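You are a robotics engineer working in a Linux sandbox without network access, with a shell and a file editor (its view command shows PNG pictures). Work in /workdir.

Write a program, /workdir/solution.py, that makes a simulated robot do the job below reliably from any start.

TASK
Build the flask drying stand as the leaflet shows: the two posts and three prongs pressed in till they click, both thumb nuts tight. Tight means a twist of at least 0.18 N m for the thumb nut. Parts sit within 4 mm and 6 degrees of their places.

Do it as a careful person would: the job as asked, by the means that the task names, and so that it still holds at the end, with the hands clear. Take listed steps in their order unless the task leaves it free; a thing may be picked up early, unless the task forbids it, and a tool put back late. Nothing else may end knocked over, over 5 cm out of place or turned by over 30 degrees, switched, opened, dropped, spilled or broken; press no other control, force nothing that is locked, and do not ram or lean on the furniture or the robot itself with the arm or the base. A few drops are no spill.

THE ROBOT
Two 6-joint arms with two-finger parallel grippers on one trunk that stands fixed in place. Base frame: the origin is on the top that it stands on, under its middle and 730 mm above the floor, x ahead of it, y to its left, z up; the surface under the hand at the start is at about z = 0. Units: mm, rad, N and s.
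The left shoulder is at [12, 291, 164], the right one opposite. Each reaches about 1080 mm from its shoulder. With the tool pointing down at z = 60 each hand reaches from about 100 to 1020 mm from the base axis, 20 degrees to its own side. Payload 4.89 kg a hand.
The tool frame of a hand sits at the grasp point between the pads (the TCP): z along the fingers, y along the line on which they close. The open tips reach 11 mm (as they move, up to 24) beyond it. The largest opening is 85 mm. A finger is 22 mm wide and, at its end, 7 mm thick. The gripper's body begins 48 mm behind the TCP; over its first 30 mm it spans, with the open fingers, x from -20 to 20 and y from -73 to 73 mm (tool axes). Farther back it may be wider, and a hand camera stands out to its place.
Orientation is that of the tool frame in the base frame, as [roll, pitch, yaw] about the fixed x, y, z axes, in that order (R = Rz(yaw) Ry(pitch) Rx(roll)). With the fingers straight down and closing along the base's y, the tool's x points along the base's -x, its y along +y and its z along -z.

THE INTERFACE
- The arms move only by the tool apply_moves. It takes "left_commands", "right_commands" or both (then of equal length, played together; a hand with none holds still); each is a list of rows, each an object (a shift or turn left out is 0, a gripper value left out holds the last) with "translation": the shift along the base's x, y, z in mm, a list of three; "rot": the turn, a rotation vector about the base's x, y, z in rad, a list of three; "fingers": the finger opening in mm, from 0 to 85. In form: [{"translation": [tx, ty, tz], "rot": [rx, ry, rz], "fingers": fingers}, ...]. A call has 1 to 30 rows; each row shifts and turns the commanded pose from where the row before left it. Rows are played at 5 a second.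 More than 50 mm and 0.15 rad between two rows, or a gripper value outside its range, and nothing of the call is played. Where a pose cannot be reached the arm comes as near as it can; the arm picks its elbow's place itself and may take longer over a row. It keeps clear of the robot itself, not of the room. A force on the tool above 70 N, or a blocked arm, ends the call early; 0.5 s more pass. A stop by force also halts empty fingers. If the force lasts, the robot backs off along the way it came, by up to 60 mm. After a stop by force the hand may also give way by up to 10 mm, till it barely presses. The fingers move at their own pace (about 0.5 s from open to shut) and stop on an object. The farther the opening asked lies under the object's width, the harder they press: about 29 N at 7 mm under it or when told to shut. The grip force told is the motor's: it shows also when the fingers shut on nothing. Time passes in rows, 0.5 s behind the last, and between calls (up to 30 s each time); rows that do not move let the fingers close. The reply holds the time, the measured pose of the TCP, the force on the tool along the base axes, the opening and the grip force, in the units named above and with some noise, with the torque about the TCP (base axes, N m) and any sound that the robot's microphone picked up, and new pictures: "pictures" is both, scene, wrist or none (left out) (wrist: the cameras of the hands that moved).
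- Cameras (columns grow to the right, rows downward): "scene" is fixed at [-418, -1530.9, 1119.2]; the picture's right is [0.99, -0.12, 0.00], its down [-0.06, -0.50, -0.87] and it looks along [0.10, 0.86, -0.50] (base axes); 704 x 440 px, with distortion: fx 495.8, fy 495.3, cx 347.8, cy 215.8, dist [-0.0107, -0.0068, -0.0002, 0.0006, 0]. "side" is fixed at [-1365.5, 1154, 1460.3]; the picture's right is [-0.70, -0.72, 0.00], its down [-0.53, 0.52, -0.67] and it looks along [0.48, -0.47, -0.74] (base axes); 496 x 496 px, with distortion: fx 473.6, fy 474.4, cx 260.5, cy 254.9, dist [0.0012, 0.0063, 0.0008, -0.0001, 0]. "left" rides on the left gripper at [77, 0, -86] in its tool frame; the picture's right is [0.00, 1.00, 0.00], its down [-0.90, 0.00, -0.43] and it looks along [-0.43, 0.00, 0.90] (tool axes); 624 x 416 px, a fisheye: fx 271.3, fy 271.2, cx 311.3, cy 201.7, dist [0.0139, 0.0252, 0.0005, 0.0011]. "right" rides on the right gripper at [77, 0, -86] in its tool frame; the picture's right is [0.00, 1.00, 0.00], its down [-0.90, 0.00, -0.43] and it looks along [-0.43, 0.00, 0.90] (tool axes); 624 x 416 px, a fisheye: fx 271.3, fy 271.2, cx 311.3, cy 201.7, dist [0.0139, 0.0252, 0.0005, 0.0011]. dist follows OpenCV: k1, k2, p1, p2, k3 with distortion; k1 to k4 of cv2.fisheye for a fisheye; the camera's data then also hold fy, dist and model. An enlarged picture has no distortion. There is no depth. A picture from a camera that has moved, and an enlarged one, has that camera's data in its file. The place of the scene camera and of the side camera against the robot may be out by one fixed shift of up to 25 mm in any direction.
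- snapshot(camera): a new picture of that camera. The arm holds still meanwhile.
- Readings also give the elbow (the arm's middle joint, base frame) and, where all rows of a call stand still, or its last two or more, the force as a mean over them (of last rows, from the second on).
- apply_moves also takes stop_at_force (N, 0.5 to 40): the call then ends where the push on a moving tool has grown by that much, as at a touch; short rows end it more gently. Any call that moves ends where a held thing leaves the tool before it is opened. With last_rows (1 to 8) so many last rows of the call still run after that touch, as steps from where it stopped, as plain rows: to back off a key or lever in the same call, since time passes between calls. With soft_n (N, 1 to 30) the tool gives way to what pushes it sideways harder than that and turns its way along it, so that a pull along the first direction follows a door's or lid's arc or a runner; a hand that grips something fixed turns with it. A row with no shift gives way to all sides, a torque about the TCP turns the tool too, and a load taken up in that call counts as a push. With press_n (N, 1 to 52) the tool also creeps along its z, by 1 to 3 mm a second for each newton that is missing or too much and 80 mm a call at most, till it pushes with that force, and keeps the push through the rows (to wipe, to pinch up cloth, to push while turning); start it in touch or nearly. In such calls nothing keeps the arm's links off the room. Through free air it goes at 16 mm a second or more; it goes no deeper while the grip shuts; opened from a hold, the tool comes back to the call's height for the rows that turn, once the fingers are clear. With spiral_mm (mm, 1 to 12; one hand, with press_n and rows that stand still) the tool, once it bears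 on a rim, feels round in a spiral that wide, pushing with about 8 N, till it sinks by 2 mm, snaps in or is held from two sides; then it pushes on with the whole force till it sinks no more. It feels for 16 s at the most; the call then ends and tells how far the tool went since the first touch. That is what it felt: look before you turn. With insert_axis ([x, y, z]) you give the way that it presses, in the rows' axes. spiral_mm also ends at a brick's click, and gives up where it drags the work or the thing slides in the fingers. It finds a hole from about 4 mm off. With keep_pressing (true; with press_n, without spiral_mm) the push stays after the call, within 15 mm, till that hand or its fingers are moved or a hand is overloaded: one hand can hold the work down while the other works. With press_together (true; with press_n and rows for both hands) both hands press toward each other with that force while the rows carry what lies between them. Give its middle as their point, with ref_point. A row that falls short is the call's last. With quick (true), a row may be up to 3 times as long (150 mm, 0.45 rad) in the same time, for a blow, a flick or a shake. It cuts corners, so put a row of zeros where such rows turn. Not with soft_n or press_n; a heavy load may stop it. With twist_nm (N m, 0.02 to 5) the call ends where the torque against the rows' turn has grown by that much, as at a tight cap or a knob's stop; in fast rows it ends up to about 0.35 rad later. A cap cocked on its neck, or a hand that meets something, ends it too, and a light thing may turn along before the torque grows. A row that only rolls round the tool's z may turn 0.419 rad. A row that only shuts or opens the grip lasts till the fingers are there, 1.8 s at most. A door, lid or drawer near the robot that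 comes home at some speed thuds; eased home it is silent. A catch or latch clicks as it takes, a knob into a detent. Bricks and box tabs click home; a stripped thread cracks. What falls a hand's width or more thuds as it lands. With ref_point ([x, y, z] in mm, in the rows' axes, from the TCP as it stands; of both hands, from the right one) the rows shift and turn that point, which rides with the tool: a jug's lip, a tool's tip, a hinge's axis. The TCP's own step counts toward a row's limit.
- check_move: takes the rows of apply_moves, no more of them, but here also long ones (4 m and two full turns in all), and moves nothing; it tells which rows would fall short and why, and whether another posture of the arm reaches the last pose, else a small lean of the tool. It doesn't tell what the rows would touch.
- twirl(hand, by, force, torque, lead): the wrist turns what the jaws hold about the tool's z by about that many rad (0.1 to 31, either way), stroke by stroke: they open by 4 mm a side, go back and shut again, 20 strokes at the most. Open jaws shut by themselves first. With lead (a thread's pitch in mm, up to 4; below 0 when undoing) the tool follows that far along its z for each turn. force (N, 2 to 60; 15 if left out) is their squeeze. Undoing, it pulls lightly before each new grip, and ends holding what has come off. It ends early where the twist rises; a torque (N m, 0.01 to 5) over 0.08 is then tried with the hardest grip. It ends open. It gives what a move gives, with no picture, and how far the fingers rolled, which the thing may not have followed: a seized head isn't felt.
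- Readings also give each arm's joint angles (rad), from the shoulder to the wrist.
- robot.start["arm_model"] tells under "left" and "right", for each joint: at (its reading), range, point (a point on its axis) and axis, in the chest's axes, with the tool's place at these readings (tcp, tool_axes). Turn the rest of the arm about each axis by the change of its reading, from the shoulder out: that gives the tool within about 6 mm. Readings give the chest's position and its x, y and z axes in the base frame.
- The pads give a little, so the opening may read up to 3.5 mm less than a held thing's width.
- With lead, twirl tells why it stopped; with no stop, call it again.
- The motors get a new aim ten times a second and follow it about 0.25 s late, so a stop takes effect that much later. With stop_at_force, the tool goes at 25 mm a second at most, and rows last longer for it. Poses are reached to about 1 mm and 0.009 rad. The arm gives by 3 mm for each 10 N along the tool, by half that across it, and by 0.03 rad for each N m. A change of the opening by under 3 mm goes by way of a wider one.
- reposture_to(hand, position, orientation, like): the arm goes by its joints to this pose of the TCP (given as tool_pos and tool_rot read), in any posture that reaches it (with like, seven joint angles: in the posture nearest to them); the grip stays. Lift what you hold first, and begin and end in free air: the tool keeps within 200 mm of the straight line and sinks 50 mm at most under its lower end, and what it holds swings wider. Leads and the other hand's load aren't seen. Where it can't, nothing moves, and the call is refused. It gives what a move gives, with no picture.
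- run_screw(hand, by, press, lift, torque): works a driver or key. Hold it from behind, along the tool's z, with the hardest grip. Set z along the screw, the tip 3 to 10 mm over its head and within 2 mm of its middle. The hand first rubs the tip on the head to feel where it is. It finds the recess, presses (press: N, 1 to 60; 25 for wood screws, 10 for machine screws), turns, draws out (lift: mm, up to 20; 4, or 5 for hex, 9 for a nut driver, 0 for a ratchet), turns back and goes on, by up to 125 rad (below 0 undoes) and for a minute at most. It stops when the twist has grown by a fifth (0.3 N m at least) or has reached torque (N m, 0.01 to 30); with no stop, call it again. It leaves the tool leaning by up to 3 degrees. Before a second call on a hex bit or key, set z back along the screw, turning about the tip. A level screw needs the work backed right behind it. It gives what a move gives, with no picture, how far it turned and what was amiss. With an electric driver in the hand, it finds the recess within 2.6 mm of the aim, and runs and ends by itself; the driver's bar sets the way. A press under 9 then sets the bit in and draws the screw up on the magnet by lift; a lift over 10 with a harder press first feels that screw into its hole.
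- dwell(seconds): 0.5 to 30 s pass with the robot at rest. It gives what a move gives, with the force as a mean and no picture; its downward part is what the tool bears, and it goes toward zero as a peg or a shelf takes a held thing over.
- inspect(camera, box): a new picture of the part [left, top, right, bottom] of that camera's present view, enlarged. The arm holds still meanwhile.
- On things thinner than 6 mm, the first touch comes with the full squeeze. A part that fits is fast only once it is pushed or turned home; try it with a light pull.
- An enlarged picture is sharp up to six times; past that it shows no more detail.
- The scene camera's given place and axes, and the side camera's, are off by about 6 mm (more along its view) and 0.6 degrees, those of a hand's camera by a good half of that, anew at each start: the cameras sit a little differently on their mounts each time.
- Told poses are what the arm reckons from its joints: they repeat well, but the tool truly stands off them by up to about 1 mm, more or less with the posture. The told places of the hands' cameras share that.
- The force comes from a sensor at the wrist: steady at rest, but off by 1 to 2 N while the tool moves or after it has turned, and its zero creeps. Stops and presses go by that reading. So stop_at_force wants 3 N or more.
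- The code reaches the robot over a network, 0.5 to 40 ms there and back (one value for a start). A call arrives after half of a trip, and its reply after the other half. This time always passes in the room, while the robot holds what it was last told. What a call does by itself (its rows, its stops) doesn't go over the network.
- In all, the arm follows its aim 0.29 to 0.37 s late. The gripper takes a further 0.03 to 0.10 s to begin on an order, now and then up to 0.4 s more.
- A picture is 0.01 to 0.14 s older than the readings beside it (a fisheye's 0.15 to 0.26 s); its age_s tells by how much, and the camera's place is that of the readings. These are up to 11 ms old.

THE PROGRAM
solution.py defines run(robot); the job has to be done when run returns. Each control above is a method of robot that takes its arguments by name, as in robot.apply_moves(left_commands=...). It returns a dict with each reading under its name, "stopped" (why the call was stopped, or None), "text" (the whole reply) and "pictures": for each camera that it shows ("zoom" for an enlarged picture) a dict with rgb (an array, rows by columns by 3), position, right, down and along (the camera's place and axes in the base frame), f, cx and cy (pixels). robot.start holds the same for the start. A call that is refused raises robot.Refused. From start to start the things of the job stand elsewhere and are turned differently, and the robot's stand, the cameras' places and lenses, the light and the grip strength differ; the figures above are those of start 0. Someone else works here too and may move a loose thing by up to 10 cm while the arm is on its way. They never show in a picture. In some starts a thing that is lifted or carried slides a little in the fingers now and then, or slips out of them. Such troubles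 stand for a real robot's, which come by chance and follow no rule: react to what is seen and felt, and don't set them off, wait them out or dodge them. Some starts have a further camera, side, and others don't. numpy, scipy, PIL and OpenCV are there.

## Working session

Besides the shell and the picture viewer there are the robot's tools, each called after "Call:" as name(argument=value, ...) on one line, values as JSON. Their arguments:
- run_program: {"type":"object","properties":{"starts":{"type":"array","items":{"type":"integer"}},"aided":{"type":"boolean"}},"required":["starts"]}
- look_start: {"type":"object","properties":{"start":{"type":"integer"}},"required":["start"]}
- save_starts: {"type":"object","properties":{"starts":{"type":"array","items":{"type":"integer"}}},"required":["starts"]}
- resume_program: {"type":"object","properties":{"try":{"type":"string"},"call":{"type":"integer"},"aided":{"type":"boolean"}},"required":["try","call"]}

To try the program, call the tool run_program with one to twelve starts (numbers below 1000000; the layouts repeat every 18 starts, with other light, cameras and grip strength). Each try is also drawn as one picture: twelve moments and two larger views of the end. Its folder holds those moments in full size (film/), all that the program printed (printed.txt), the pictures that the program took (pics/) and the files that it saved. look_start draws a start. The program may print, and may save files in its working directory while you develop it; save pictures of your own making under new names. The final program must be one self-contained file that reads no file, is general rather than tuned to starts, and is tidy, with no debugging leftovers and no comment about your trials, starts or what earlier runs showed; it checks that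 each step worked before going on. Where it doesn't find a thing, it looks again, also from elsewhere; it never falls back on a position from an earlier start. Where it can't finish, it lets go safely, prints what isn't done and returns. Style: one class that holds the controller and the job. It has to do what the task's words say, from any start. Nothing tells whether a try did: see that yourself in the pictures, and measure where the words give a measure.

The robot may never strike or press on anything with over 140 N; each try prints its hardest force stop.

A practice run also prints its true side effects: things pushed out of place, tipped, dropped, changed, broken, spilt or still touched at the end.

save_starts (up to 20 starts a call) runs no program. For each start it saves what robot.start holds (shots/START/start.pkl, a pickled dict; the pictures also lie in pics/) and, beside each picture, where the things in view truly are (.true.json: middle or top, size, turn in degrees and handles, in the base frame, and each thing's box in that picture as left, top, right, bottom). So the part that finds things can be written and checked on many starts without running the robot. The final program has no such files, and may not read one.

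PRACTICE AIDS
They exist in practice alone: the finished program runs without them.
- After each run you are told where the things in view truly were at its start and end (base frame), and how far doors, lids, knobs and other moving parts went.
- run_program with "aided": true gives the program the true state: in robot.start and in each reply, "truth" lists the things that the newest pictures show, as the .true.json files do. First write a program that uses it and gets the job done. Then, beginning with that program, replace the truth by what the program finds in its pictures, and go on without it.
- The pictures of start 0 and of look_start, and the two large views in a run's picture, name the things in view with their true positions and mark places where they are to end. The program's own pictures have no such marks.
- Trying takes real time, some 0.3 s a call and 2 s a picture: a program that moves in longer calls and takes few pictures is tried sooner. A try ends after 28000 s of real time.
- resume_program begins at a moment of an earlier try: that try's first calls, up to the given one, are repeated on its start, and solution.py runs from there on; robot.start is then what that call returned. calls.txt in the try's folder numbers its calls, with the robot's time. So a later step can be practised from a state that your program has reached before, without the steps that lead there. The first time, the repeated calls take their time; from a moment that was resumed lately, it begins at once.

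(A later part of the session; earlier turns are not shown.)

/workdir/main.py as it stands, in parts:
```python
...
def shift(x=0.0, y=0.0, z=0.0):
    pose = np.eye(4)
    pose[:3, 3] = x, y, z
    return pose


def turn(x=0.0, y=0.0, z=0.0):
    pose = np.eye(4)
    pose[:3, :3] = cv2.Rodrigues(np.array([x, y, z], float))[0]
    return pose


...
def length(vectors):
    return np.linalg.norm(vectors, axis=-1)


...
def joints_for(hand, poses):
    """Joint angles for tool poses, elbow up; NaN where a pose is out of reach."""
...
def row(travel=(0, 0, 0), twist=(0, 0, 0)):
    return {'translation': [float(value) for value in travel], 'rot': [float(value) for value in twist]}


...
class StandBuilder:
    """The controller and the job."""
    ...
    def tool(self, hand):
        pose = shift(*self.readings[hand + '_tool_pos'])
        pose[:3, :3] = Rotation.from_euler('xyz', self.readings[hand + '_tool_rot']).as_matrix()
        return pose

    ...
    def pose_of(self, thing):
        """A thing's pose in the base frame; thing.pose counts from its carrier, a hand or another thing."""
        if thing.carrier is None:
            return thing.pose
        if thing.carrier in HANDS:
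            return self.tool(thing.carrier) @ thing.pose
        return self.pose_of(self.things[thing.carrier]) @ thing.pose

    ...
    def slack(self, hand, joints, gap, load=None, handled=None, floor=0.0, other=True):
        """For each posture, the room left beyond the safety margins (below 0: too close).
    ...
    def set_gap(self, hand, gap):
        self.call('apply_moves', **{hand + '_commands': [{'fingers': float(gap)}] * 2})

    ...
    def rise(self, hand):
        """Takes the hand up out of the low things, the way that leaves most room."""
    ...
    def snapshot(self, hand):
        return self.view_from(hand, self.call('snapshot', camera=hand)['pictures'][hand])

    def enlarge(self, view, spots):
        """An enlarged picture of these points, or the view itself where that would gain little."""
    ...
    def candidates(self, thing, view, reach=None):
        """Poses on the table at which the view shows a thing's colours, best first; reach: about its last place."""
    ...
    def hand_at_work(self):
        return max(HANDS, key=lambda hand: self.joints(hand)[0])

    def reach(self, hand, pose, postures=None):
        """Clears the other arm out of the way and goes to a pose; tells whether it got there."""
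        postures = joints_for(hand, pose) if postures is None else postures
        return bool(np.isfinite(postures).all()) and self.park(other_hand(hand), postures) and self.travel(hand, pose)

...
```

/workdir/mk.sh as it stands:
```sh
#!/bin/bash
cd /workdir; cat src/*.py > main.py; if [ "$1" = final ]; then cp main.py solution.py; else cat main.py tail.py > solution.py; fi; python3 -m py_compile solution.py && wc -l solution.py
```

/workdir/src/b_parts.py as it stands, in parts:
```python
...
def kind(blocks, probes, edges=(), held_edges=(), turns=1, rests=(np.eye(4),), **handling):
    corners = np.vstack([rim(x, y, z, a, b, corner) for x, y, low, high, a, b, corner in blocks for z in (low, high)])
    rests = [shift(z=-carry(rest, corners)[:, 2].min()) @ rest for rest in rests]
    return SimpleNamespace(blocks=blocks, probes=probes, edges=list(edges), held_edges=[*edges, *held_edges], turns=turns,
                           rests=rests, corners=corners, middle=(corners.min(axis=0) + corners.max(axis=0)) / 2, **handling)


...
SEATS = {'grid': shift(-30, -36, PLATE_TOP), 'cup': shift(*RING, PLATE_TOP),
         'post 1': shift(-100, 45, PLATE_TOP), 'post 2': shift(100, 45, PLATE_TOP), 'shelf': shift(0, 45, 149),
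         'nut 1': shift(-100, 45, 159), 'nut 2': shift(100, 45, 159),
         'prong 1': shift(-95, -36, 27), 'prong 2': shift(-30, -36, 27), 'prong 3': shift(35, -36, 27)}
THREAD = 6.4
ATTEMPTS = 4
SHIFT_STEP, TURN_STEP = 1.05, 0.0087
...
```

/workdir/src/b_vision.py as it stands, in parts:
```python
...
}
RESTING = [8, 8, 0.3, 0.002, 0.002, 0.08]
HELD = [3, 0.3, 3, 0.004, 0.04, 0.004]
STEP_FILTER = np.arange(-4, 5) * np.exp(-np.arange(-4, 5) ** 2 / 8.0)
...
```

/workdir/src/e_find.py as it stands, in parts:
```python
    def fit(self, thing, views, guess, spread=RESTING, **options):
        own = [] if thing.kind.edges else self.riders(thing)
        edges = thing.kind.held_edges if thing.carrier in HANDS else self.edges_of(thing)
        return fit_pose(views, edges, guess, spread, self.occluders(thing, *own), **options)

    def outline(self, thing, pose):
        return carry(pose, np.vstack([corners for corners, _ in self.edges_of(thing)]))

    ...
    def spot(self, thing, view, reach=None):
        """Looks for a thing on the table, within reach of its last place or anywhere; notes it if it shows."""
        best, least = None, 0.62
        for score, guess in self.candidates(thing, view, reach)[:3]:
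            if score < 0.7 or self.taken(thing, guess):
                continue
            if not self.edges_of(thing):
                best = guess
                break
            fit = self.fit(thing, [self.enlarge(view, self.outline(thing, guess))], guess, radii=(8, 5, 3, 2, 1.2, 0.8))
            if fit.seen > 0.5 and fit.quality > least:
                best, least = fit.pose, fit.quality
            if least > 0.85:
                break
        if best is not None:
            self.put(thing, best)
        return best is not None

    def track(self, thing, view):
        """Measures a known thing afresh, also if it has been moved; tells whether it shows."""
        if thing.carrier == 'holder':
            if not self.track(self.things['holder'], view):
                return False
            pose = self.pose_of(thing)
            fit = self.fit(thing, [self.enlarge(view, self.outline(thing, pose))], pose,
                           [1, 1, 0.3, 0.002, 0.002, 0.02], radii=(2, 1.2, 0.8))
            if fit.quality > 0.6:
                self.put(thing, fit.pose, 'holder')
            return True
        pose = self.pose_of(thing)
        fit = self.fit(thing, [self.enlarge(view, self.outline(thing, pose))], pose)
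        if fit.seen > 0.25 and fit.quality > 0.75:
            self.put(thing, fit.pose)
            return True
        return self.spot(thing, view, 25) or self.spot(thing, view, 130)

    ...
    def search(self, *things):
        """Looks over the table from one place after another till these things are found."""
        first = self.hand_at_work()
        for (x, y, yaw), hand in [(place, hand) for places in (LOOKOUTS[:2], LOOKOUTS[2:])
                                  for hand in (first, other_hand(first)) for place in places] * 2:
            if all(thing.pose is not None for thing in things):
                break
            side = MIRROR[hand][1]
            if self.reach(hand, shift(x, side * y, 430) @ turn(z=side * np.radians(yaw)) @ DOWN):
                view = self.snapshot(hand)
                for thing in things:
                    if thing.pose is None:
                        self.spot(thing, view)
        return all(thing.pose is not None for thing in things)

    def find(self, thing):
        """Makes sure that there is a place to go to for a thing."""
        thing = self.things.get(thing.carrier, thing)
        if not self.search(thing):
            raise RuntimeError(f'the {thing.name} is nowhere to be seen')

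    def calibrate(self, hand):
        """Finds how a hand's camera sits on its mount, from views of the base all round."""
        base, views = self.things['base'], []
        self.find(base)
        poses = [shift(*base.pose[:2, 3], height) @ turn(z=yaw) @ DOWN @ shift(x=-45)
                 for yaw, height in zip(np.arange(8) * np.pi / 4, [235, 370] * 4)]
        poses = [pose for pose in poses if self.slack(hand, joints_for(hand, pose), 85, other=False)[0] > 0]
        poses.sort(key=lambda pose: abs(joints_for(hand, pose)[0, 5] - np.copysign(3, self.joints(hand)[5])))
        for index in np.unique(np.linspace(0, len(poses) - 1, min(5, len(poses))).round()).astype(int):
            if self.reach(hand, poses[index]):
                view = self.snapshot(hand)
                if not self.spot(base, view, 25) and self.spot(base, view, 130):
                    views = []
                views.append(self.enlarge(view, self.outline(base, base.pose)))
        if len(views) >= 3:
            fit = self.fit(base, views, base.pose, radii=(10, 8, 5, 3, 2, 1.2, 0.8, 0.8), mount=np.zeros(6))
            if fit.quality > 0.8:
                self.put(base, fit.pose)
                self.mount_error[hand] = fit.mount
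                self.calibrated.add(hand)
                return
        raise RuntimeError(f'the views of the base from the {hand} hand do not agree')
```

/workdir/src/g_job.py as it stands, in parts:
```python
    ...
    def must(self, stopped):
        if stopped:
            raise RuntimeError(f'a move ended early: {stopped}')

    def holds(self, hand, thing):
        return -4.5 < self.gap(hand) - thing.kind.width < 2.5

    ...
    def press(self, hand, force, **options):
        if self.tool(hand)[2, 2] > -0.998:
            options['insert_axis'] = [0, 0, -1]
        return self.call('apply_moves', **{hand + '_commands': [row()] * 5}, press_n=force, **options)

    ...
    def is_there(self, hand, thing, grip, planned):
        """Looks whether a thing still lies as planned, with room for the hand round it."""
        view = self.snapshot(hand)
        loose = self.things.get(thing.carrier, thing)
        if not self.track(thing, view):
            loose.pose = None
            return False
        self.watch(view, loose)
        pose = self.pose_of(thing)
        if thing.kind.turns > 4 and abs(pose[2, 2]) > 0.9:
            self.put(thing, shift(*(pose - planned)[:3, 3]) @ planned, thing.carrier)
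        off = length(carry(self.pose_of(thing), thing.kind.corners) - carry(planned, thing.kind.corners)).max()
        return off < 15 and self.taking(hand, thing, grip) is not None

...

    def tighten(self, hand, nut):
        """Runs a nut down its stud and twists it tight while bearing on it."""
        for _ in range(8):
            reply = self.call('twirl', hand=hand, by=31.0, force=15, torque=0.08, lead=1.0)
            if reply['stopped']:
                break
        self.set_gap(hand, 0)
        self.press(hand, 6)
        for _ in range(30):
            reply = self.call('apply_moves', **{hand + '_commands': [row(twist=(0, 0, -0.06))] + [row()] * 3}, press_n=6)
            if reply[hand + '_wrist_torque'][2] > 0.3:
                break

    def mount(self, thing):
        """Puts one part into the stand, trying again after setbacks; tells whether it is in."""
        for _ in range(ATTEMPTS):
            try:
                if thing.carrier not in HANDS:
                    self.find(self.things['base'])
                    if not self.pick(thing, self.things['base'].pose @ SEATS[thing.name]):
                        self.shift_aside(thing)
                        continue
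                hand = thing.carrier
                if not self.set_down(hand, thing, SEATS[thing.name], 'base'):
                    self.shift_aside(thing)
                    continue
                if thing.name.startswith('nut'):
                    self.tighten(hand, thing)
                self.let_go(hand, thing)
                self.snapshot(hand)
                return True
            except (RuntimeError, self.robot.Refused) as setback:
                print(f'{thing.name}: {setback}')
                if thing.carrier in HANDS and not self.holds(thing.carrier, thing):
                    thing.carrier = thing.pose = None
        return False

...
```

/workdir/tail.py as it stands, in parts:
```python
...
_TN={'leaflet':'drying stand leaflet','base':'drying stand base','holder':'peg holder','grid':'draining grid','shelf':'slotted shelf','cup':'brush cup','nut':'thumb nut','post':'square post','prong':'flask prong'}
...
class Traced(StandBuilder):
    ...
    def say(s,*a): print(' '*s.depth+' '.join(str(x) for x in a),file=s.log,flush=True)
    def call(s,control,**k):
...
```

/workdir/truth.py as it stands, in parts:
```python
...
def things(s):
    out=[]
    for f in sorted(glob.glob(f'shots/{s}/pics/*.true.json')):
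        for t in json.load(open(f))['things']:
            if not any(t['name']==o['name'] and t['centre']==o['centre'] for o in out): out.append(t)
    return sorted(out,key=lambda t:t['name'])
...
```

View /workdir/v/a.png

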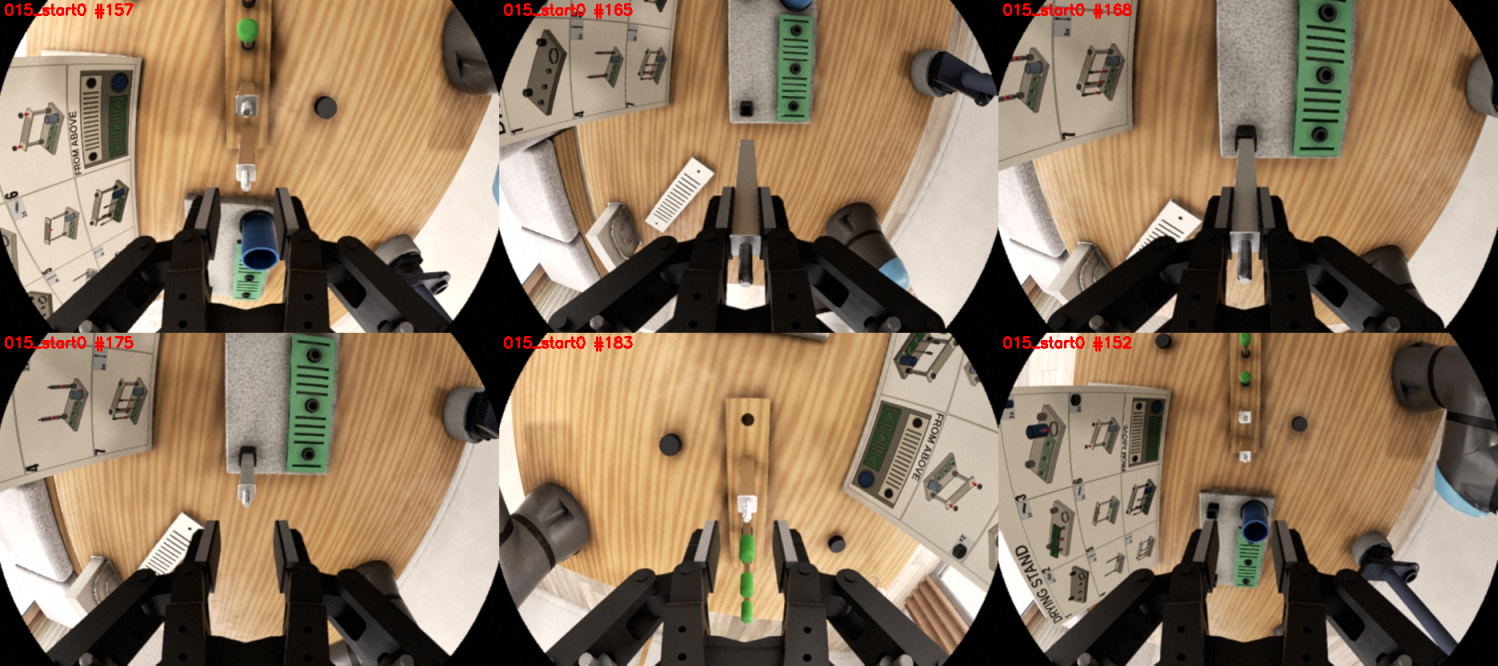

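```bash
cd /workdir && python3 - <<'EOF'
p='src/b_vision.py'; s=open(p).read()
s=s.replace("RESTING = [8, 8, 0.3, 0.002, 0.002, 0.08]\n","RESTING = [8, 8, 0.6, 0.003, 0.003, 0.08]\nROUGH = [8, 8, 8, 0.008, 0.008, 0.08]\n")
open(p,'w').write(s)
p='src/e_find.py'; s=open(p).read()
s=s.replace("""            fit = self.fit(thing, [self.enlarge(view, self.outline(thing, guess))], guess, radii=(8, 5, 3, 2, 1.2, 0.8))
""","""            fit = self.fit(thing, [self.enlarge(view, self.outline(thing, guess))], guess,
                           RESTING if view.hand in self.calibrated else ROUGH, radii=(8, 5, 3, 2, 1.2, 0.8))
            if view.hand not in self.calibrated:
                fit.pose = shift(*fit.pose[:2, 3]) @ turn(z=np.arctan2(fit.pose[1, 0], fit.pose[0, 0]))
""")
s=s.replace("if fit.seen > 0.25 and fit.quality > 0.75:","if fit.seen > 0.25 and fit.quality > 0.62:")
s=s.replace("for place in places] * 2:","for place in places]:")
s=s.replace("fit = self.fit(base, views, base.pose, radii=","fit = self.fit(base, views, base.pose, [8, 8, 0.2, 0.002, 0.002, 0.05], radii=")
s=s.replace("""            if self.reach(hand, poses[index]):
                view = self.snapshot(hand)
                if not self.spot(base, view, 25) and self.spot(base, view, 130):
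                    views = []
                views.append(self.enlarge(view, self.outline(base, base.pose)))
""","""            if self.reach(hand, poses[index]):
                view = self.snapshot(hand)
                score, pose = self.candidates(base, view, 130)[0]
                if score > 0.75:
                    views = views if length((pose - base.pose)[:2, 3]) < 20 else []
                    views.append(self.enlarge(view, self.outline(base, pose)))
                    base.pose = pose
""")
s=s.replace("fit = self.fit(base, views, base.pose, [8, 8, 0.2, 0.002, 0.002, 0.05], radii=(10, 8, 5, 3, 2, 1.2, 0.8, 0.8), mount=np.zeros(6))",
"fit = self.fit(base, views, base.pose, [8, 8, 0.2, 0.002, 0.002, 0.05], mount=np.zeros(6),\n                           radii=(12, 10, 8, 5, 3, 2, 1.2, 0.8, 0.8))")
open(p,'w').write(s)
p='src/g_job.py'; s=open(p).read()
a=s.index("    def tighten("); b=s.index("    def mount(")
s=s[:a]+'''    def roll(self, hand, angle, pace=0.4, **options):
        """Turns the hand about the upright, clockwise seen from above if the angle is above 0."""
        count = max(1, int(np.ceil(abs(angle) / pace)))
        rows = [row(twist=(0, 0, -angle / count))] * count + [row()]
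        return self.call('apply_moves', **{hand + '_commands': rows}, **options)['stopped']

    def room_to_roll(self, hand, nut, way):
        """How far the hand can roll this way round the nut, up to one stroke."""
        angle = 0.0
        while angle < STROKE and self.slack(hand, joints_for(hand, self.tool(hand) @ turn(z=way * (angle + 0.25))),
                                            nut.kind.width + 10, handled=nut.name)[0] > -2:
            angle += 0.2
        return angle

    def twist_felt(self, hand):
        return self.call('dwell', seconds=0.6)[hand + '_wrist_torque'][2]

    def regrip(self, hand, nut, angle):
        """Opens, rolls back by this angle and grips the nut again; gives the torque that the open hand reads."""
        self.set_gap(hand, nut.kind.width + 10)
        self.must(self.roll(hand, -angle))
        idle = self.twist_felt(hand)
        self.set_gap(hand, 0)
        if not self.holds(hand, nut):
            raise RuntimeError(f'the {nut.name} is off its stud')
        return idle

    def tighten(self, hand, nut):
        """Runs a nut down its stud stroke by stroke, then twists it tight; bears on it, which keeps the post in."""
        start = self.tool(hand)[2, 3]
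        for _ in range(30):
            stopped = self.roll(hand, self.room_to_roll(hand, nut, 1), press_n=4, twist_nm=0.13)
            if stopped and start - self.tool(hand)[2, 3] > THREAD - 2.5:
                idle = self.regrip(hand, nut, min(1.0, self.room_to_roll(hand, nut, -1)))
                self.press(hand, 7)
                self.roll(hand, min(0.8, self.room_to_roll(hand, nut, 1)), pace=0.03, press_n=7, twist_nm=TIGHT + 0.05)
                if self.twist_felt(hand) - idle > TIGHT:
                    self.press(hand, 12)
                    return
            self.regrip(hand, nut, self.room_to_roll(hand, nut, -1))
        raise RuntimeError(f'the {nut.name} did not come tight')

    def verify(self, hand, thing):
        view = self.snapshot(hand)
        pose = self.pose_of(thing)
        self.track(self.things['base'], view)
        self.fit(thing, [self.enlarge(view, self.outline(thing, pose))], self.pose_of(thing), [2, 2, 2, 0.02, 0.02, 0.02])

'''+s[b:]
s=s.replace("                self.snapshot(hand)\n                return True","                self.verify(hand, thing)\n                return True")
open(p,'w').write(s)
p='src/b_parts.py'; s=open(p).read()
s=s.replace("THREAD = 6.4\n","THREAD, STROKE, TIGHT = 6.4, 2.6, 0.24\n")
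open(p,'w').write(s)
EOF
cat >> tail.py <<'EOF'
def _mount(s,thing,_f=Traced.mount):
    ok=all(s.things[n].carrier=='base' for n in {'shelf':['post 1','post 2'],'nut 1':['shelf'],'nut 2':['shelf']}.get(thing.name,[])) and _f(s,thing)
    if not ok: s.say('SKIPPED',thing.name)
    return True
def _find(s,thing):
    if thing.pose is None and thing.name in SEATS:
        if getattr(thing,'looked',0): raise RuntimeError('gone')
        thing.looked=1
        for h in (s.hand_at_work(),):
            T=s.tool(h); s.set_gap(h,85); s.rise(h); s.snapshot(h); s.say('LOST',thing.name,[(t['centre'],t['yaw'],t.get('tilt')) for t in s.truth if t['name']==_TN[thing.name.split()[0]]])
    StandBuilder.find(s,thing); thing.looked=0
Traced.mount=_mount; Traced.find=_find
EOF
./mk.sh
```

```text
1453 solution.py
```

Call:
run_program(starts=[1,2,3,4,5,6,7,8,9,10,11,12], aided=true)

```text
start 1: the program ran to its end; ended at 1036 s after 732 calls; force stops 0; side effects: none; picture: runs/016_start1/film.png
truly, at the start (base frame, mm): drying stand base middle [353.0, 95.0, 26.0], turned -95.0 degrees; draining grid middle [132.0, 230.0, 5.0], turned -97.0 degrees; slotted shelf middle [419.0, 437.0, 5.0], turned 49.0 degrees; brush cup middle [356.0, -412.0, 35.0], turned 150.0 degrees; flask prong middle [448.0, -221.0, 70.0], turned -76.0 degrees; flask prong middle [460.0, -270.0, 70.0], turned -76.0 degrees; flask prong middle [472.0, -318.0, 70.0], turned -76.0 degrees; square post middle [423.0, -124.0, 78.0], turned -76.0 degrees; thumb nut middle [165.0, -242.0, 9.0], turned 44.0 degrees; square post middle [435.0, -173.0, 78.0], turned -76.0 degrees; thumb nut middle [243.0, -106.0, 9.0], turned -88.0 degrees; bud vase middle [680.0, -430.0, 75.0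], turned -90.0 degrees; drying stand leaflet middle [637.0, -6.0, 133.0], turned -89.0 degrees; peg holder middle [448.0, -221.0, 9.0], turned -76.0 degrees
truly, at the end (base frame, mm): drying stand base middle [352.0, 93.0, 26.0], turned -95.0 degrees; draining grid middle [320.0, 126.0, 29.0], turned -95.0 degrees; slotted shelf middle [510.0, -278.0, 28.0], turned -82.0 degrees; brush cup middle [307.0, 0.0, 59.0], turned 173.0 degrees; flask prong middle [313.0, 62.0, 91.0], turned -22.0 degrees; flask prong middle [319.0, 126.0, 91.0], turned 78.0 degrees; flask prong middle [325.0, 191.0, 91.0], turned 119.0 degrees; square post middle [406.0, 189.0, 97.0], turned -95.0 degrees; thumb nut middle [256.0, -35.0, 14.0], turned 124.0 degrees; square post middle [440.0, -186.0, 26.0], turned 98.0 degrees; thumb nut middle [510.0, -176.0, 28.0], turned 97.0 degrees; drying stand leaflet middle [637.0, -6.0, 133.0], turned -89.0 degrees; peg holder middle [446.0, -218.0, 9.0], turned -76.0 degrees
nut 1: the nut 1 did not get to its place
nut 1: the nut 1 is nowhere to be seen
nut 1: gone
nut 1: gone
nut 2: the nut 2 did not come tight
nut 2: found no way to handle the nut 2
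nut 2: found no way to handle the nut 2
nut 2: found no way to handle the nut 2

start 2: the program ran to its end; ended at 200 s after 146 calls; force stops 0; side effects: none; picture: runs/016_start2/film.png
truly, at the start (base frame, mm): drying stand base middle [279.0, -29.0, 26.0], turned -68.0 degrees; draining grid middle [103.0, 235.0, 5.0], turned 98.0 degrees; slotted shelf middle [366.0, 257.0, 5.0], turned -103.0 degrees; brush cup middle [63.0, -189.0, 35.0], turned 87.0 degrees; flask prong middle [257.0, -352.0, 70.0], turned -97.0 degrees; flask prong middle [250.0, -402.0, 70.0], turned -97.0 degrees; flask prong middle [244.0, -451.0, 70.0], turned -97.0 degrees; square post middle [269.0, -253.0, 78.0], turned -97.0 degrees; thumb nut middle [85.0, 31.0, 9.0], turned -146.0 degrees; square post middle [263.0, -302.0, 78.0], turned -97.0 degrees; thumb nut middle [410.0, -270.0, 9.0], turned -18.0 degrees; drying stand leaflet middle [550.0, -32.0, 133.0], turned -91.0 degrees; bud vase middle [580.0, -530.0, 75.0], turned -90.0 degrees; peg holder middle [257.0, -352.0, 9.0], turned -97.0 degrees
truly, at the end (base frame, mm): drying stand base middle [279.0, -29.0, 26.0], turned -68.0 degrees; draining grid middle [234.0, -15.0, 29.0], turned 112.0 degrees; slotted shelf middle [366.0, 257.0, 5.0], turned -103.0 degrees; brush cup middle [63.0, -189.0, 35.0], turned 87.0 degrees; flask prong middle [210.0, 46.0, 91.0], turned 114.0 degrees; flask prong middle [234.0, -15.0, 91.0], turned -35.0 degrees; flask prong middle [245.0, -451.0, 70.0], turned -97.0 degrees; square post middle [269.0, -253.0, 78.0], turned -97.0 degrees; thumb nut middle [85.0, 31.0, 9.0], turned -146.0 degrees; square post middle [263.0, -302.0, 78.0], turned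 -97.0 degrees; thumb nut middle [410.0, -270.0, 9.0], turned -18.0 degrees; drying stand leaflet middle [550.0, -32.0, 133.0], turned -91.0 degrees; peg holder middle [257.0, -352.0, 9.0], turned -97.0 degrees
cup: no clear way to the cup
cup: no clear way to the cup
cup: no clear way to the cup
cup: no clear way to the cup
post 1: no clear way to the post 1
post 1: no clear way to the post 1
post 1: no clear way to the post 1
post 1: no clear way to the post 1
post 2: no clear way to the post 2
post 2: no clear way to the post 2
post 2: no clear way to the post 2
post 2: no clear way to the post 2
prong 3: no clear way to the prong 3
prong 3: no clear way to the prong 3
prong 3: no clear way to the prong 3
prong 3: no clear way to the prong 3

start 3: the program ran to its end; ended at 1707 s after 964 calls; force stops 0; side effects: dry nut1 is still touched; picture: runs/016_start3/film.png
truly, at the start (base frame, mm): drying stand base middle [169.0, 81.0, 26.0], turned -96.0 degrees; draining grid middle [254.0, 349.0, 5.0], turned 14.0 degrees; slotted shelf middle [352.0, 119.0, 5.0], turned 68.0 degrees; brush cup middle [435.0, -50.0, 35.0], turned 14.0 degrees; flask prong middle [472.0, -255.0, 70.0], turned -93.0 degrees; flask prong middle [469.0, -305.0, 70.0], turned -93.0 degrees; flask prong middle [466.0, -355.0, 70.0], turned -93.0 degrees; square post middle [477.0, -155.0, 78.0], turned -93.0 degrees; thumb nut middle [484.0, 135.0, 9.0], turned -121.0 degrees; square post middle [475.0, -205.0, 78.0], turned -93.0 degrees; thumb nut middle [263.0, -186.0, 9.0], turned -94.0 degrees; drying stand leaflet middle [644.0, 79.0, 133.0], turned -91.0 degrees; peg holder middle [472.0, -255.0, 9.0], turned -93.0 degrees; bud vase middle [680.0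, -430.0, 75.0], turned -90.0 degrees; paper napkins middle [670.0, 510.0, 66.0], turned -78.0 degrees
truly, at the end (base frame, mm): drying stand base middle [169.0, 82.0, 26.0], turned -96.0 degrees; draining grid middle [136.0, 115.0, 29.0], turned 85.0 degrees; slotted shelf middle [563.0, -240.0, 81.0], turned -178.0 degrees; brush cup middle [124.0, -12.0, 59.0], turned 38.0 degrees; flask prong middle [483.0, -248.0, 70.0], turned -78.0 degrees; flask prong middle [473.0, -307.0, 70.0], turned -109.0 degrees; flask prong middle [143.0, 180.0, 91.0], turned 71.0 degrees; square post middle [451.0, -244.0, 102.0], turned 3.0 degrees; thumb nut middle [497.0, -243.0, 156.0], turned -48.0 degrees; square post middle [105.0, 816.0, 344.0], turned 75.0 degrees; thumb nut middle [105.0, 816.0, 418.0], turned -103.0 degrees
nut 1: the nut 1 did not come tight
nut 1: found no way to handle the nut 1
nut 1: found no way to handle the nut 1
nut 1: found no way to handle the nut 1
nut 2: the nut 2 did not come tight
nut 2: found no way to handle the nut 2
nut 2: found no way to handle the nut 2
nut 2: found no way to handle the nut 2
prong 2: the holder is nowhere to be seen
prong 2: the holder is nowhere to be seen
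prong 2: the holder is nowhere to be seen
prong 2: the holder is nowhere to be seen
prong 3: the holder is nowhere to be seen
prong 3: the holder is nowhere to be seen
prong 3: the holder is nowhere to be seen
prong 3: the holder is nowhere to be seen

start 4: the program ran to its end; ended at 905 s after 628 calls; force stops 0; side effects: none; picture: runs/016_start4/film.png
truly, at the start (base frame, mm): drying stand base middle [229.0, 46.0, 26.0], turned 76.0 degrees; draining grid middle [143.0, 299.0, 5.0], turned 165.0 degrees; slotted shelf middle [446.0, 429.0, 5.0], turned 30.0 degrees; brush cup middle [161.0, -304.0, 35.0], turned -153.0 degrees; flask prong middle [432.0, -266.0, 70.0], turned -75.0 degrees; flask prong middle [445.0, -314.0, 70.0], turned -75.0 degrees; flask prong middle [458.0, -362.0, 70.0], turned -75.0 degrees; square post middle [405.0, -169.0, 78.0], turned -75.0 degrees; thumb nut middle [357.0, -479.0, 9.0], turned 1.0 degrees; square post middle [418.0, -217.0, 78.0], turned -75.0 degrees; thumb nut middle [399.0, -58.0, 9.0], turned -161.0 degrees; drying stand leaflet middle [623.0, 79.0, 133.0], turned -86.0 degrees; bud vase middle [680.0, -430.0, 75.0], turned -90.0 degrees; peg holder middle [432.0, -266.0, 9.0], turned -75.0 degrees
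truly, at the end (base frame, mm): drying stand base middle [228.0, 43.0, 26.0], turned 76.0 degrees; draining grid middle [143.0, 299.0, 5.0], turned 165.0 degrees; slotted shelf middle [478.0, -145.0, 28.0], turned 82.0 degrees; brush cup middle [161.0, -304.0, 35.0], turned -153.0 degrees; flask prong middle [240.0, -57.0, 91.0], turned -72.0 degrees; flask prong middle [256.0, 6.0, 91.0], turned -13.0 degrees; flask prong middle [271.0, 69.0, 91.0], turned -14.0 degrees; square post middle [436.0, -38.0, 19.0], turned 82.0 degrees; thumb nut middle [505.0, -47.0, 32.0], turned -115.0 degrees; square post middle [208.0, 151.0, 97.0], turned 76.0 degrees; thumb nut middle [403.0, -62.0, 14.0], turned -111.0 degrees; drying stand leaflet middle [623.0, 79.0, 133.0], turned -86.0 degrees; peg holder middle [432.0, -266.0, 9.0], turned -75.0 degrees
grid: no clear way to the grid
grid: no clear way to the grid
grid: no clear way to the grid
grid: no clear way to the grid
cup: no clear way to the cup
cup: no clear way to the cup
cup: no clear way to the cup
cup: no clear way to the cup
nut 1: the nut 1 did not come tight
nut 1: found no way to handle the nut 1
nut 1: found no way to handle the nut 1
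nut 1: found no way to handle the nut 1
nut 2: the nut 2 is nowhere to be seen
nut 2: gone
nut 2: gone
nut 2: gone

start 5: the program ran to its end; ended at 1102 s after 738 calls; force stops 0; side effects: none; picture: runs/016_start5/film.png
truly, at the start (base frame, mm): drying stand base middle [265.0, 63.0, 26.0], turned -71.0 degrees; draining grid middle [74.0, 247.0, 5.0], turned -103.0 degrees; slotted shelf middle [334.0, 449.0, 5.0], turned 143.0 degrees; brush cup middle [448.0, -329.0, 35.0], turned 97.0 degrees; flask prong middle [323.0, -235.0, 70.0], turned -91.0 degrees; flask prong middle [323.0, -285.0, 70.0], turned -91.0 degrees; flask prong middle [322.0, -335.0, 70.0], turned -91.0 degrees; square post middle [324.0, -135.0, 78.0], turned -91.0 degrees; thumb nut middle [105.0, 113.0, 9.0], turned -155.0 degrees; square post middle [324.0, -185.0, 78.0], turned -91.0 degrees; thumb nut middle [106.0, -70.0, 9.0], turned -77.0 degrees; drying stand leaflet middle [503.0, 97.0, 133.0], turned -90.0 degrees; peg holder middle [323.0, -235.0, 9.0], turned -91.0 degrees; bud vase middle [580.0, -430.0, 75.0], turned -90.0 degrees; paper napkins middle [570.0, 510.0, 66.0], turned -78.0 degrees; napkin holder middle [570.0, 510.0, 47.0], turned -78.0 degrees
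truly, at the end (base frame, mm): drying stand base middle [266.0, 63.0, 26.0], turned -72.0 degrees; draining grid middle [222.0, 80.0, 29.0], turned -72.0 degrees; slotted shelf middle [-8.0, -82.0, 64.0], turned 9.0 degrees; brush cup middle [262.0, -42.0, 59.0], turned 88.0 degrees; flask prong middle [202.0, 141.0, 91.0], turned -72.0 degrees; flask prong middle [222.0, 80.0, 91.0], turned -162.0 degrees; flask prong middle [243.0, 18.0, 91.0], turned -74.0 degrees; square post middle [105.0, -63.0, 66.0], turned -171.0 degrees; thumb nut middle [70.0, -69.0, 127.0], turned 70.0 degrees; square post middle [340.0, -18.0, 97.0], turned -72.0 degrees; thumb nut middle [93.0, -69.0, 9.0], turned -105.0 degrees; drying stand leaflet middle [503.0, 97.0, 133.0], turned -90.0 degrees; peg holder middle [324.0, -235.0, 9.0], turned -91.0 degrees
grid: a move ended early: stopped in row 6 (right hand): the held thing left the tool; the commanded pose is now the measured one
nut 1: the nut 1 did not come tight
nut 1: found no way to handle the nut 1
nut 1: found no way to handle the nut 1
nut 1: found no way to handle the nut 1
nut 2: the nut 2 is nowhere to be seen
nut 2: gone
nut 2: gone
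nut 2: gone

start 6: the program ran to its end; ended at 1756 s after 954 calls; force stops 0; side effects: dry shelf on the floor; dry post0 on the floor; picture: runs/016_start6/film.png
truly, at the start (base frame, mm): drying stand base middle [255.0, 13.0, 26.0], turned -27.0 degrees; draining grid middle [168.0, 277.0, 5.0], turned -76.0 degrees; slotted shelf middle [483.0, 280.0, 5.0], turned 3.0 degrees; brush cup middle [328.0, -346.0, 35.0], turned 63.0 degrees; flask prong middle [466.0, -221.0, 70.0], turned -95.0 degrees; flask prong middle [461.0, -271.0, 70.0], turned -95.0 degrees; flask prong middle [456.0, -321.0, 70.0], turned -95.0 degrees; square post middle [475.0, -122.0, 78.0], turned -95.0 degrees; thumb nut middle [228.0, -173.0, 9.0], turned 96.0 degrees; square post middle [471.0, -171.0, 78.0], turned -95.0 degrees; thumb nut middle [151.0, -166.0, 9.0], turned -33.0 degrees; bud vase middle [680.0, -480.0, 75.0], turned -90.0 degrees; drying stand leaflet middle [635.0, -108.0, 133.0], turned -93.0 degrees
truly, at the end (base frame, mm): drying stand base middle [254.0, 12.0, 26.0], turned -27.0 degrees; draining grid middle [168.0, 277.0, 5.0], turned -76.0 degrees; slotted shelf middle [-371.0, -204.0, -666.0], turned 176.0 degrees; brush cup middle [325.0, -64.0, 59.0], turned 67.0 degrees; flask prong middle [452.0, -227.0, 70.0], turned -21.0 degrees; flask prong middle [467.0, -262.0, 70.0], turned -79.0 degrees; flask prong middle [518.0, -325.0, 18.0], turned -93.0 degrees; square post middle [-255.0, -212.0, -664.0], turned 167.0 degrees; thumb nut middle [-291.0, -210.0, -603.0], turned -94.0 degrees; square post middle [313.0, -199.0, 11.0], turned -76.0 degrees; thumb nut middle [240.0, -216.0, 14.0], turned 35.0 degrees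; paper napkins middle [670.0, 460.0, 66.0], turned -78.0 degrees
grid: no clear way to the grid
grid: no clear way to the grid
grid: no clear way to the grid
grid: no clear way to the grid
nut 1: the nut 1 did not come tight
nut 1: found no way to handle the nut 1
nut 1: found no way to handle the nut 1
nut 1: found no way to handle the nut 1
nut 2: the nut 2 did not come tight
nut 2: found no way to handle the nut 2
nut 2: found no way to handle the nut 2
nut 2: found no way to handle the nut 2
prong 1: no clear way to the prong 1
prong 1: the holder is nowhere to be seen
prong 1: the holder is nowhere to be seen
prong 1: the holder is nowhere to be seen
prong 2: the holder is nowhere to be seen
prong 2: the holder is nowhere to be seen
prong 2: the holder is nowhere to be seen
prong 2: the holder is nowhere to be seen
prong 3: the holder is nowhere to be seen
prong 3: the holder is nowhere to be seen
prong 3: the holder is nowhere to be seen
prong 3: the holder is nowhere to be seen

start 7: the program ran to its end; ended at 775 s after 544 calls; force stops 0; side effects: none; picture: runs/016_start7/film.png
truly, at the start (base frame, mm): drying stand base middle [364.0, 174.0, 26.0], turned 90.0 degrees; draining grid middle [58.0, 180.0, 5.0], turned -51.0 degrees; slotted shelf middle [376.0, 498.0, 5.0], turned 125.0 degrees; brush cup middle [199.0, 59.0, 35.0], turned -67.0 degrees; flask prong middle [290.0, -100.0, 70.0], turned -84.0 degrees; flask prong middle [295.0, -149.0, 70.0], turned -84.0 degrees; flask prong middle [300.0, -199.0, 70.0], turned -84.0 degrees; square post middle [281.0, 0.0, 78.0], turned -84.0 degrees; thumb nut middle [222.0, -337.0, 9.0], turned 52.0 degrees; square post middle [285.0, -50.0, 78.0], turned -84.0 degrees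; thumb nut middle [209.0, -14.0, 9.0], turned -79.0 degrees; drying stand leaflet middle [581.0, 117.0, 133.0], turned -87.0 degrees; bud vase middle [630.0, -380.0, 75.0], turned -90.0 degrees; peg holder middle [290.0, -100.0, 9.0], turned -84.0 degrees; paper napkins middle [620.0, 560.0, 66.0], turned -78.0 degrees
truly, at the end (base frame, mm): drying stand base middle [363.0, 174.0, 26.0], turned 90.0 degrees; draining grid middle [399.0, 144.0, 29.0], turned -90.0 degrees; slotted shelf middle [376.0, 498.0, 5.0], turned 125.0 degrees; brush cup middle [399.0, 270.0, 59.0], turned -67.0 degrees; flask prong middle [399.0, 79.0, 91.0], turned -59.0 degrees; flask prong middle [399.0, 144.0, 91.0], turned -60.0 degrees; flask prong middle [399.0, 209.0, 91.0], turned 0.0 degrees; square post middle [281.0, 0.0, 78.0], turned -84.0 degrees; thumb nut middle [222.0, -337.0, 9.0], turned 52.0 degrees; square post middle [318.0, 274.0, 97.0], turned -90.0 degrees; thumb nut middle [209.0, -14.0, 9.0], turned -79.0 degrees; drying stand leaflet middle [581.0, 117.0, 133.0], turned -87.0 degrees; peg holder middle [290.0, -100.0, 9.0], turned -84.0 degrees; paper napkins middle [620.0, 560.0, 66.0], turned -78.0 degrees
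post 1: the post 1 is not where it was seen
post 1: the post 1 is not where it was seen
post 1: the post 1 is not where it was seen
post 1: the post 1 is not where it was seen
post 2: a move ended early: fell short

start 8: the program ran to its end; ended at 1559 s after 891 calls; force stops 0; side effects: none; picture: runs/016_start8/film.png
truly, at the start (base frame, mm): drying stand base middle [264.0, 65.0, 26.0], turned 37.0 degrees; draining grid middle [171.0, 284.0, 5.0], turned -156.0 degrees; slotted shelf middle [453.0, 346.0, 5.0], turned -72.0 degrees; brush cup middle [480.0, 6.0, 35.0], turned -168.0 degrees; flask prong middle [458.0, -244.0, 70.0], turned -74.0 degrees; flask prong middle [472.0, -292.0, 70.0], turned -74.0 degrees; flask prong middle [485.0, -340.0, 70.0], turned -74.0 degrees; square post middle [430.0, -148.0, 78.0], turned -74.0 degrees; thumb nut middle [482.0, 96.0, 9.0], turned -79.0 degrees; square post middle [444.0, -196.0, 78.0], turned -74.0 degrees; thumb nut middle [308.0, -288.0, 9.0], turned -43.0 degrees; drying stand leaflet middle [644.0, 69.0, 133.0], turned -94.0 degrees; bud vase middle [680.0, -430.0, 75.0], turned -90.0 degrees; peg holder middle [458.0, -244.0, 9.0], turned -74.0 degrees; paper napkins middle [670.0, 510.0, 66.0], turned -78.0 degrees
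truly, at the end (base frame, mm): drying stand base middle [265.0, 65.0, 26.0], turned 37.0 degrees; draining grid middle [171.0, 284.0, 5.0], turned -156.0 degrees; slotted shelf middle [376.0, -301.0, 66.0], turned 46.0 degrees; brush cup middle [364.0, 94.0, 59.0], turned -160.0 degrees; flask prong middle [464.0, -235.0, 70.0], turned -57.0 degrees; flask prong middle [471.0, -293.0, 70.0], turned -73.0 degrees; flask prong middle [485.0, -341.0, 70.0], turned -73.0 degrees; square post middle [461.0, -223.0, 66.0], turned -136.0 degrees; thumb nut middle [431.0, -243.0, 127.0], turned 26.0 degrees; square post middle [318.0, 161.0, 97.0], turned 36.0 degrees; thumb nut middle [308.0, -288.0, 9.0], turned -43.0 degrees
grid: no clear way to the grid
grid: no clear way to the grid
grid: no clear way to the grid
grid: no clear way to the grid
nut 1: the nut 1 did not come tight
nut 1: found no way to handle the nut 1
nut 1: found no way to handle the nut 1
nut 1: found no way to handle the nut 1
nut 2: no clear way to the nut 2
nut 2: no clear way to the nut 2
nut 2: no clear way to the nut 2
nut 2: no clear way to the nut 2
prong 1: the holder is nowhere to be seen
prong 1: the holder is nowhere to be seen
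prong 1: the holder is nowhere to be seen
prong 1: the holder is nowhere to be seen
prong 2: the prong 2 is not where it was seen
prong 2: the holder is nowhere to be seen
prong 2: the holder is nowhere to be seen
prong 2: the holder is nowhere to be seen
prong 3: the holder is nowhere to be seen
prong 3: the holder is nowhere to be seen
prong 3: the holder is nowhere to be seen
prong 3: the holder is nowhere to be seen

start 9: the program ran to its end; ended at 1138 s after 808 calls; force stops 0; side effects: dry shelf is still touched; dry nut1 is still touched; picture: runs/016_start9/film.png
truly, at the start (base frame, mm): drying stand base middle [336.0, 147.0, 26.0], turned -112.0 degrees; draining grid middle [284.0, 428.0, 5.0], turned -119.0 degrees; slotted shelf middle [85.0, 220.0, 5.0], turned -94.0 degrees; brush cup middle [143.0, 36.0, 35.0], turned -159.0 degrees; flask prong middle [342.0, -191.0, 70.0], turned -71.0 degrees; flask prong middle [358.0, -238.0, 70.0], turned -71.0 degrees; flask prong middle [374.0, -285.0, 70.0], turned -71.0 degrees; square post middle [310.0, -96.0, 78.0], turned -71.0 degrees; thumb nut middle [121.0, -224.0, 9.0], turned 55.0 degrees; square post middle [326.0, -143.0, 78.0], turned -71.0 degrees; thumb nut middle [505.0, -91.0, 9.0], turned 9.0 degrees; drying stand leaflet middle [591.0, 159.0, 133.0], turned -90.0 degrees; bud vase middle [630.0, -380.0, 75.0], turned -90.0 degrees; peg holder middle [342.0, -191.0, 9.0], turned -71.0 degrees
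truly, at the end (base frame, mm): drying stand base middle [338.0, 145.0, 26.0], turned -113.0 degrees; draining grid middle [284.0, 428.0, 5.0], turned -119.0 degrees; slotted shelf middle [138.0, -913.0, 388.0], turned -70.0 degrees; brush cup middle [267.0, 71.0, 59.0], turned -154.0 degrees; flask prong middle [342.0, 246.0, 91.0], turned 51.0 degrees; flask prong middle [317.0, 187.0, 91.0], turned 81.0 degrees; flask prong middle [291.0, 127.0, 91.0], turned -83.0 degrees; square post middle [104.0, -818.0, 334.0], turned 110.0 degrees; thumb nut middle [440.0, -412.0, 14.0], turned 167.0 degrees; square post middle [420.0, -484.0, 10.0], turned 164.0 degrees; thumb nut middle [104.0, -821.0, 405.0], turned 70.0 degrees; drying stand leaflet middle [591.0, 159.0, 133.0], turned -90.0 degrees; peg holder middle [342.0, -190.0, 9.0], turned -71.0 degrees
grid: no clear way to the grid
grid: no clear way to the grid
grid: no clear way to the grid
grid: no clear way to the grid
nut 1: the nut 1 did not come tight
nut 1: found no way to handle the nut 1
nut 1: found no way to handle the nut 1
nut 2: the nut 2 did not come tight
nut 2: found no way to handle the nut 2
nut 2: found no way to handle the nut 2
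nut 2: found no way to handle the nut 2

start 10: the program ran to its end; ended at 469 s after 320 calls; force stops 0; side effects: none; picture: runs/016_start10/film.png
truly, at the start (base frame, mm): drying stand base middle [352.0, 126.0, 26.0], turned -94.0 degrees; draining grid middle [125.0, 248.0, 5.0], turned -28.0 degrees; slotted shelf middle [454.0, 431.0, 5.0], turned -90.0 degrees; brush cup middle [600.0, -308.0, 35.0], turned 3.0 degrees; flask prong middle [370.0, -233.0, 70.0], turned -109.0 degrees; flask prong middle [353.0, -281.0, 70.0], turned -109.0 degrees; flask prong middle [337.0, -328.0, 70.0], turned -109.0 degrees; square post middle [402.0, -139.0, 78.0], turned -109.0 degrees; thumb nut middle [193.0, -404.0, 9.0], turned -15.0 degrees; square post middle [386.0, -186.0, 78.0], turned -109.0 degrees; thumb nut middle [180.0, -288.0, 9.0], turned 138.0 degrees; drying stand leaflet middle [585.0, 35.0, 133.0], turned -82.0 degrees; bud vase middle [680.0, -430.0, 75.0], turned -90.0 degrees; peg holder middle [370.0, -233.0, 9.0], turned -109.0 degrees
truly, at the end (base frame, mm): drying stand base middle [352.0, 126.0, 26.0], turned -94.0 degrees; draining grid middle [317.0, 159.0, 29.0], turned -94.0 degrees; slotted shelf middle [397.0, 123.0, 154.0], turned -93.0 degrees; brush cup middle [309.0, 32.0, 59.0], turned 0.0 degrees; flask prong middle [322.0, 223.0, 91.0], turned 56.0 degrees; flask prong middle [318.0, 158.0, 91.0], turned 56.0 degrees; flask prong middle [314.0, 93.0, 91.0], turned -94.0 degrees; square post middle [403.0, 223.0, 97.0], turned -94.0 degrees; thumb nut middle [193.0, -404.0, 9.0], turned -15.0 degrees; square post middle [390.0, 23.0, 97.0], turned -94.0 degrees; thumb nut middle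 [180.0, -288.0, 9.0], turned 138.0 degrees; drying stand leaflet middle [585.0, 35.0, 133.0], turned -82.0 degrees; peg holder middle [370.0, -233.0, 9.0], turned -109.0 degrees
nut 1: no clear way to the nut 1
nut 1: no clear way to the nut 1
nut 1: no clear way to the nut 1
nut 1: no clear way to the nut 1
nut 2: no clear way to the nut 2
nut 2: no clear way to the nut 2
nut 2: no clear way to the nut 2
nut 2: no clear way to the nut 2

start 11: the program ran to its end; ended at 839 s after 566 calls; force stops 0; side effects: none; picture: runs/016_start11/film.png
truly, at the start (base frame, mm): drying stand base middle [272.0, -92.0, 26.0], turned 128.0 degrees; draining grid middle [88.0, 185.0, 5.0], turned 43.0 degrees; slotted shelf middle [368.0, 228.0, 5.0], turned -153.0 degrees; brush cup middle [460.0, -579.0, 35.0], turned -159.0 degrees; flask prong middle [305.0, -447.0, 70.0], turned -109.0 degrees; flask prong middle [289.0, -494.0, 70.0], turned -109.0 degrees; flask prong middle [273.0, -542.0, 70.0], turned -109.0 degrees; square post middle [337.0, -352.0, 78.0], turned -109.0 degrees; thumb nut middle [191.0, -362.0, 9.0], turned -75.0 degrees; square post middle [321.0, -400.0, 78.0], turned -109.0 degrees; thumb nut middle [70.0, -198.0, 9.0], turned -80.0 degrees; drying stand leaflet middle [566.0, -191.0, 133.0], turned -80.0 degrees
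truly, at the end (base frame, mm): drying stand base middle [272.0, -92.0, 26.0], turned 128.0 degrees; draining grid middle [319.0, -92.0, 29.0], turned -52.0 degrees; slotted shelf middle [368.0, 228.0, 5.0], turned -153.0 degrees; brush cup middle [241.0, 7.0, 59.0], turned -28.0 degrees; flask prong middle [359.0, -144.0, 91.0], turned -81.0 degrees; flask prong middle [319.0, -93.0, 91.0], turned -55.0 degrees; flask prong middle [279.0, -42.0, 91.0], turned 8.0 degrees; square post middle [337.0, -352.0, 78.0], turned -109.0 degrees; thumb nut middle [191.0, -362.0, 9.0], turned -75.0 degrees; square post middle [175.0, -41.0, 97.0], turned -52.0 degrees; thumb nut middle [70.0, -198.0, 9.0], turned -80.0 degrees; drying stand leaflet middle [566.0, -191.0, 133.0], turned -80.0 degrees
grid: a move ended early: stopped in row 3 (right hand): the held thing left the tool; the commanded pose is now the measured one
post 1: the post 1 is not where it was seen
post 1: the post 1 is not where it was seen
post 1: the post 1 is not where it was seen
post 1: the post 1 is not where it was seen

start 12: the program ran to its end; ended at 513 s after 330 calls; force stops 0; side effects: none; picture: runs/016_start12/film.png
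truly, at the start (base frame, mm): drying stand base middle [213.0, 85.0, 26.0], turned -89.0 degrees; draining grid middle [-58.0, 257.0, 5.0], turned 126.0 degrees; slotted shelf middle [262.0, 364.0, 5.0], turned -60.0 degrees; brush cup middle [-30.0, -294.0, 35.0], turned -8.0 degrees; flask prong middle [295.0, -192.0, 70.0], turned -101.0 degrees; flask prong middle [285.0, -241.0, 70.0], turned -101.0 degrees; flask prong middle [276.0, -290.0, 70.0], turned -101.0 degrees; square post middle [314.0, -94.0, 78.0], turned -101.0 degrees; thumb nut middle [161.0, -288.0, 9.0], turned 23.0 degrees; square post middle [304.0, -143.0, 78.0], turned -101.0 degrees; thumb nut middle [93.0, 85.0, 9.0], turned -168.0 degrees; drying stand leaflet middle [503.0, 144.0, 133.0], turned -89.0 degrees; bud vase middle [530.0, -380.0, 75.0], turned -90.0 degrees
truly, at the end (base frame, mm): drying stand base middle [214.0, 85.0, 26.0], turned -89.0 degrees; draining grid middle [178.0, 115.0, 29.0], turned 91.0 degrees; slotted shelf middle [262.0, 364.0, 5.0], turned -60.0 degrees; brush cup middle [-30.0, -294.0, 35.0], turned -8.0 degrees; flask prong middle [177.0, 179.0, 91.0], turned -30.0 degrees; flask prong middle [177.0, 114.0, 91.0], turned -29.0 degrees; flask prong middle [178.0, 49.0, 91.0], turned -89.0 degrees; square post middle [258.0, 186.0, 97.0], turned -90.0 degrees; thumb nut middle [161.0, -288.0, 9.0], turned 23.0 degrees; square post middle [260.0, -14.0, 97.0], turned -89.0 degrees; thumb nut middle [93.0, 85.0, 9.0], turned -168.0 degrees; peg holder middle [294.0, -192.0, 9.0], turned -101.0 degrees; drying stand leaflet middle [503.0, 144.0, 133.0], turned -89.0 degrees
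cup: no clear way to the cup
cup: no clear way to the cup
cup: no clear way to the cup
cup: no clear way to the cup
shelf: no clear way to the shelf
shelf: no clear way to the shelf
shelf: no clear way to the shelf
shelf: no clear way to the shelf
```

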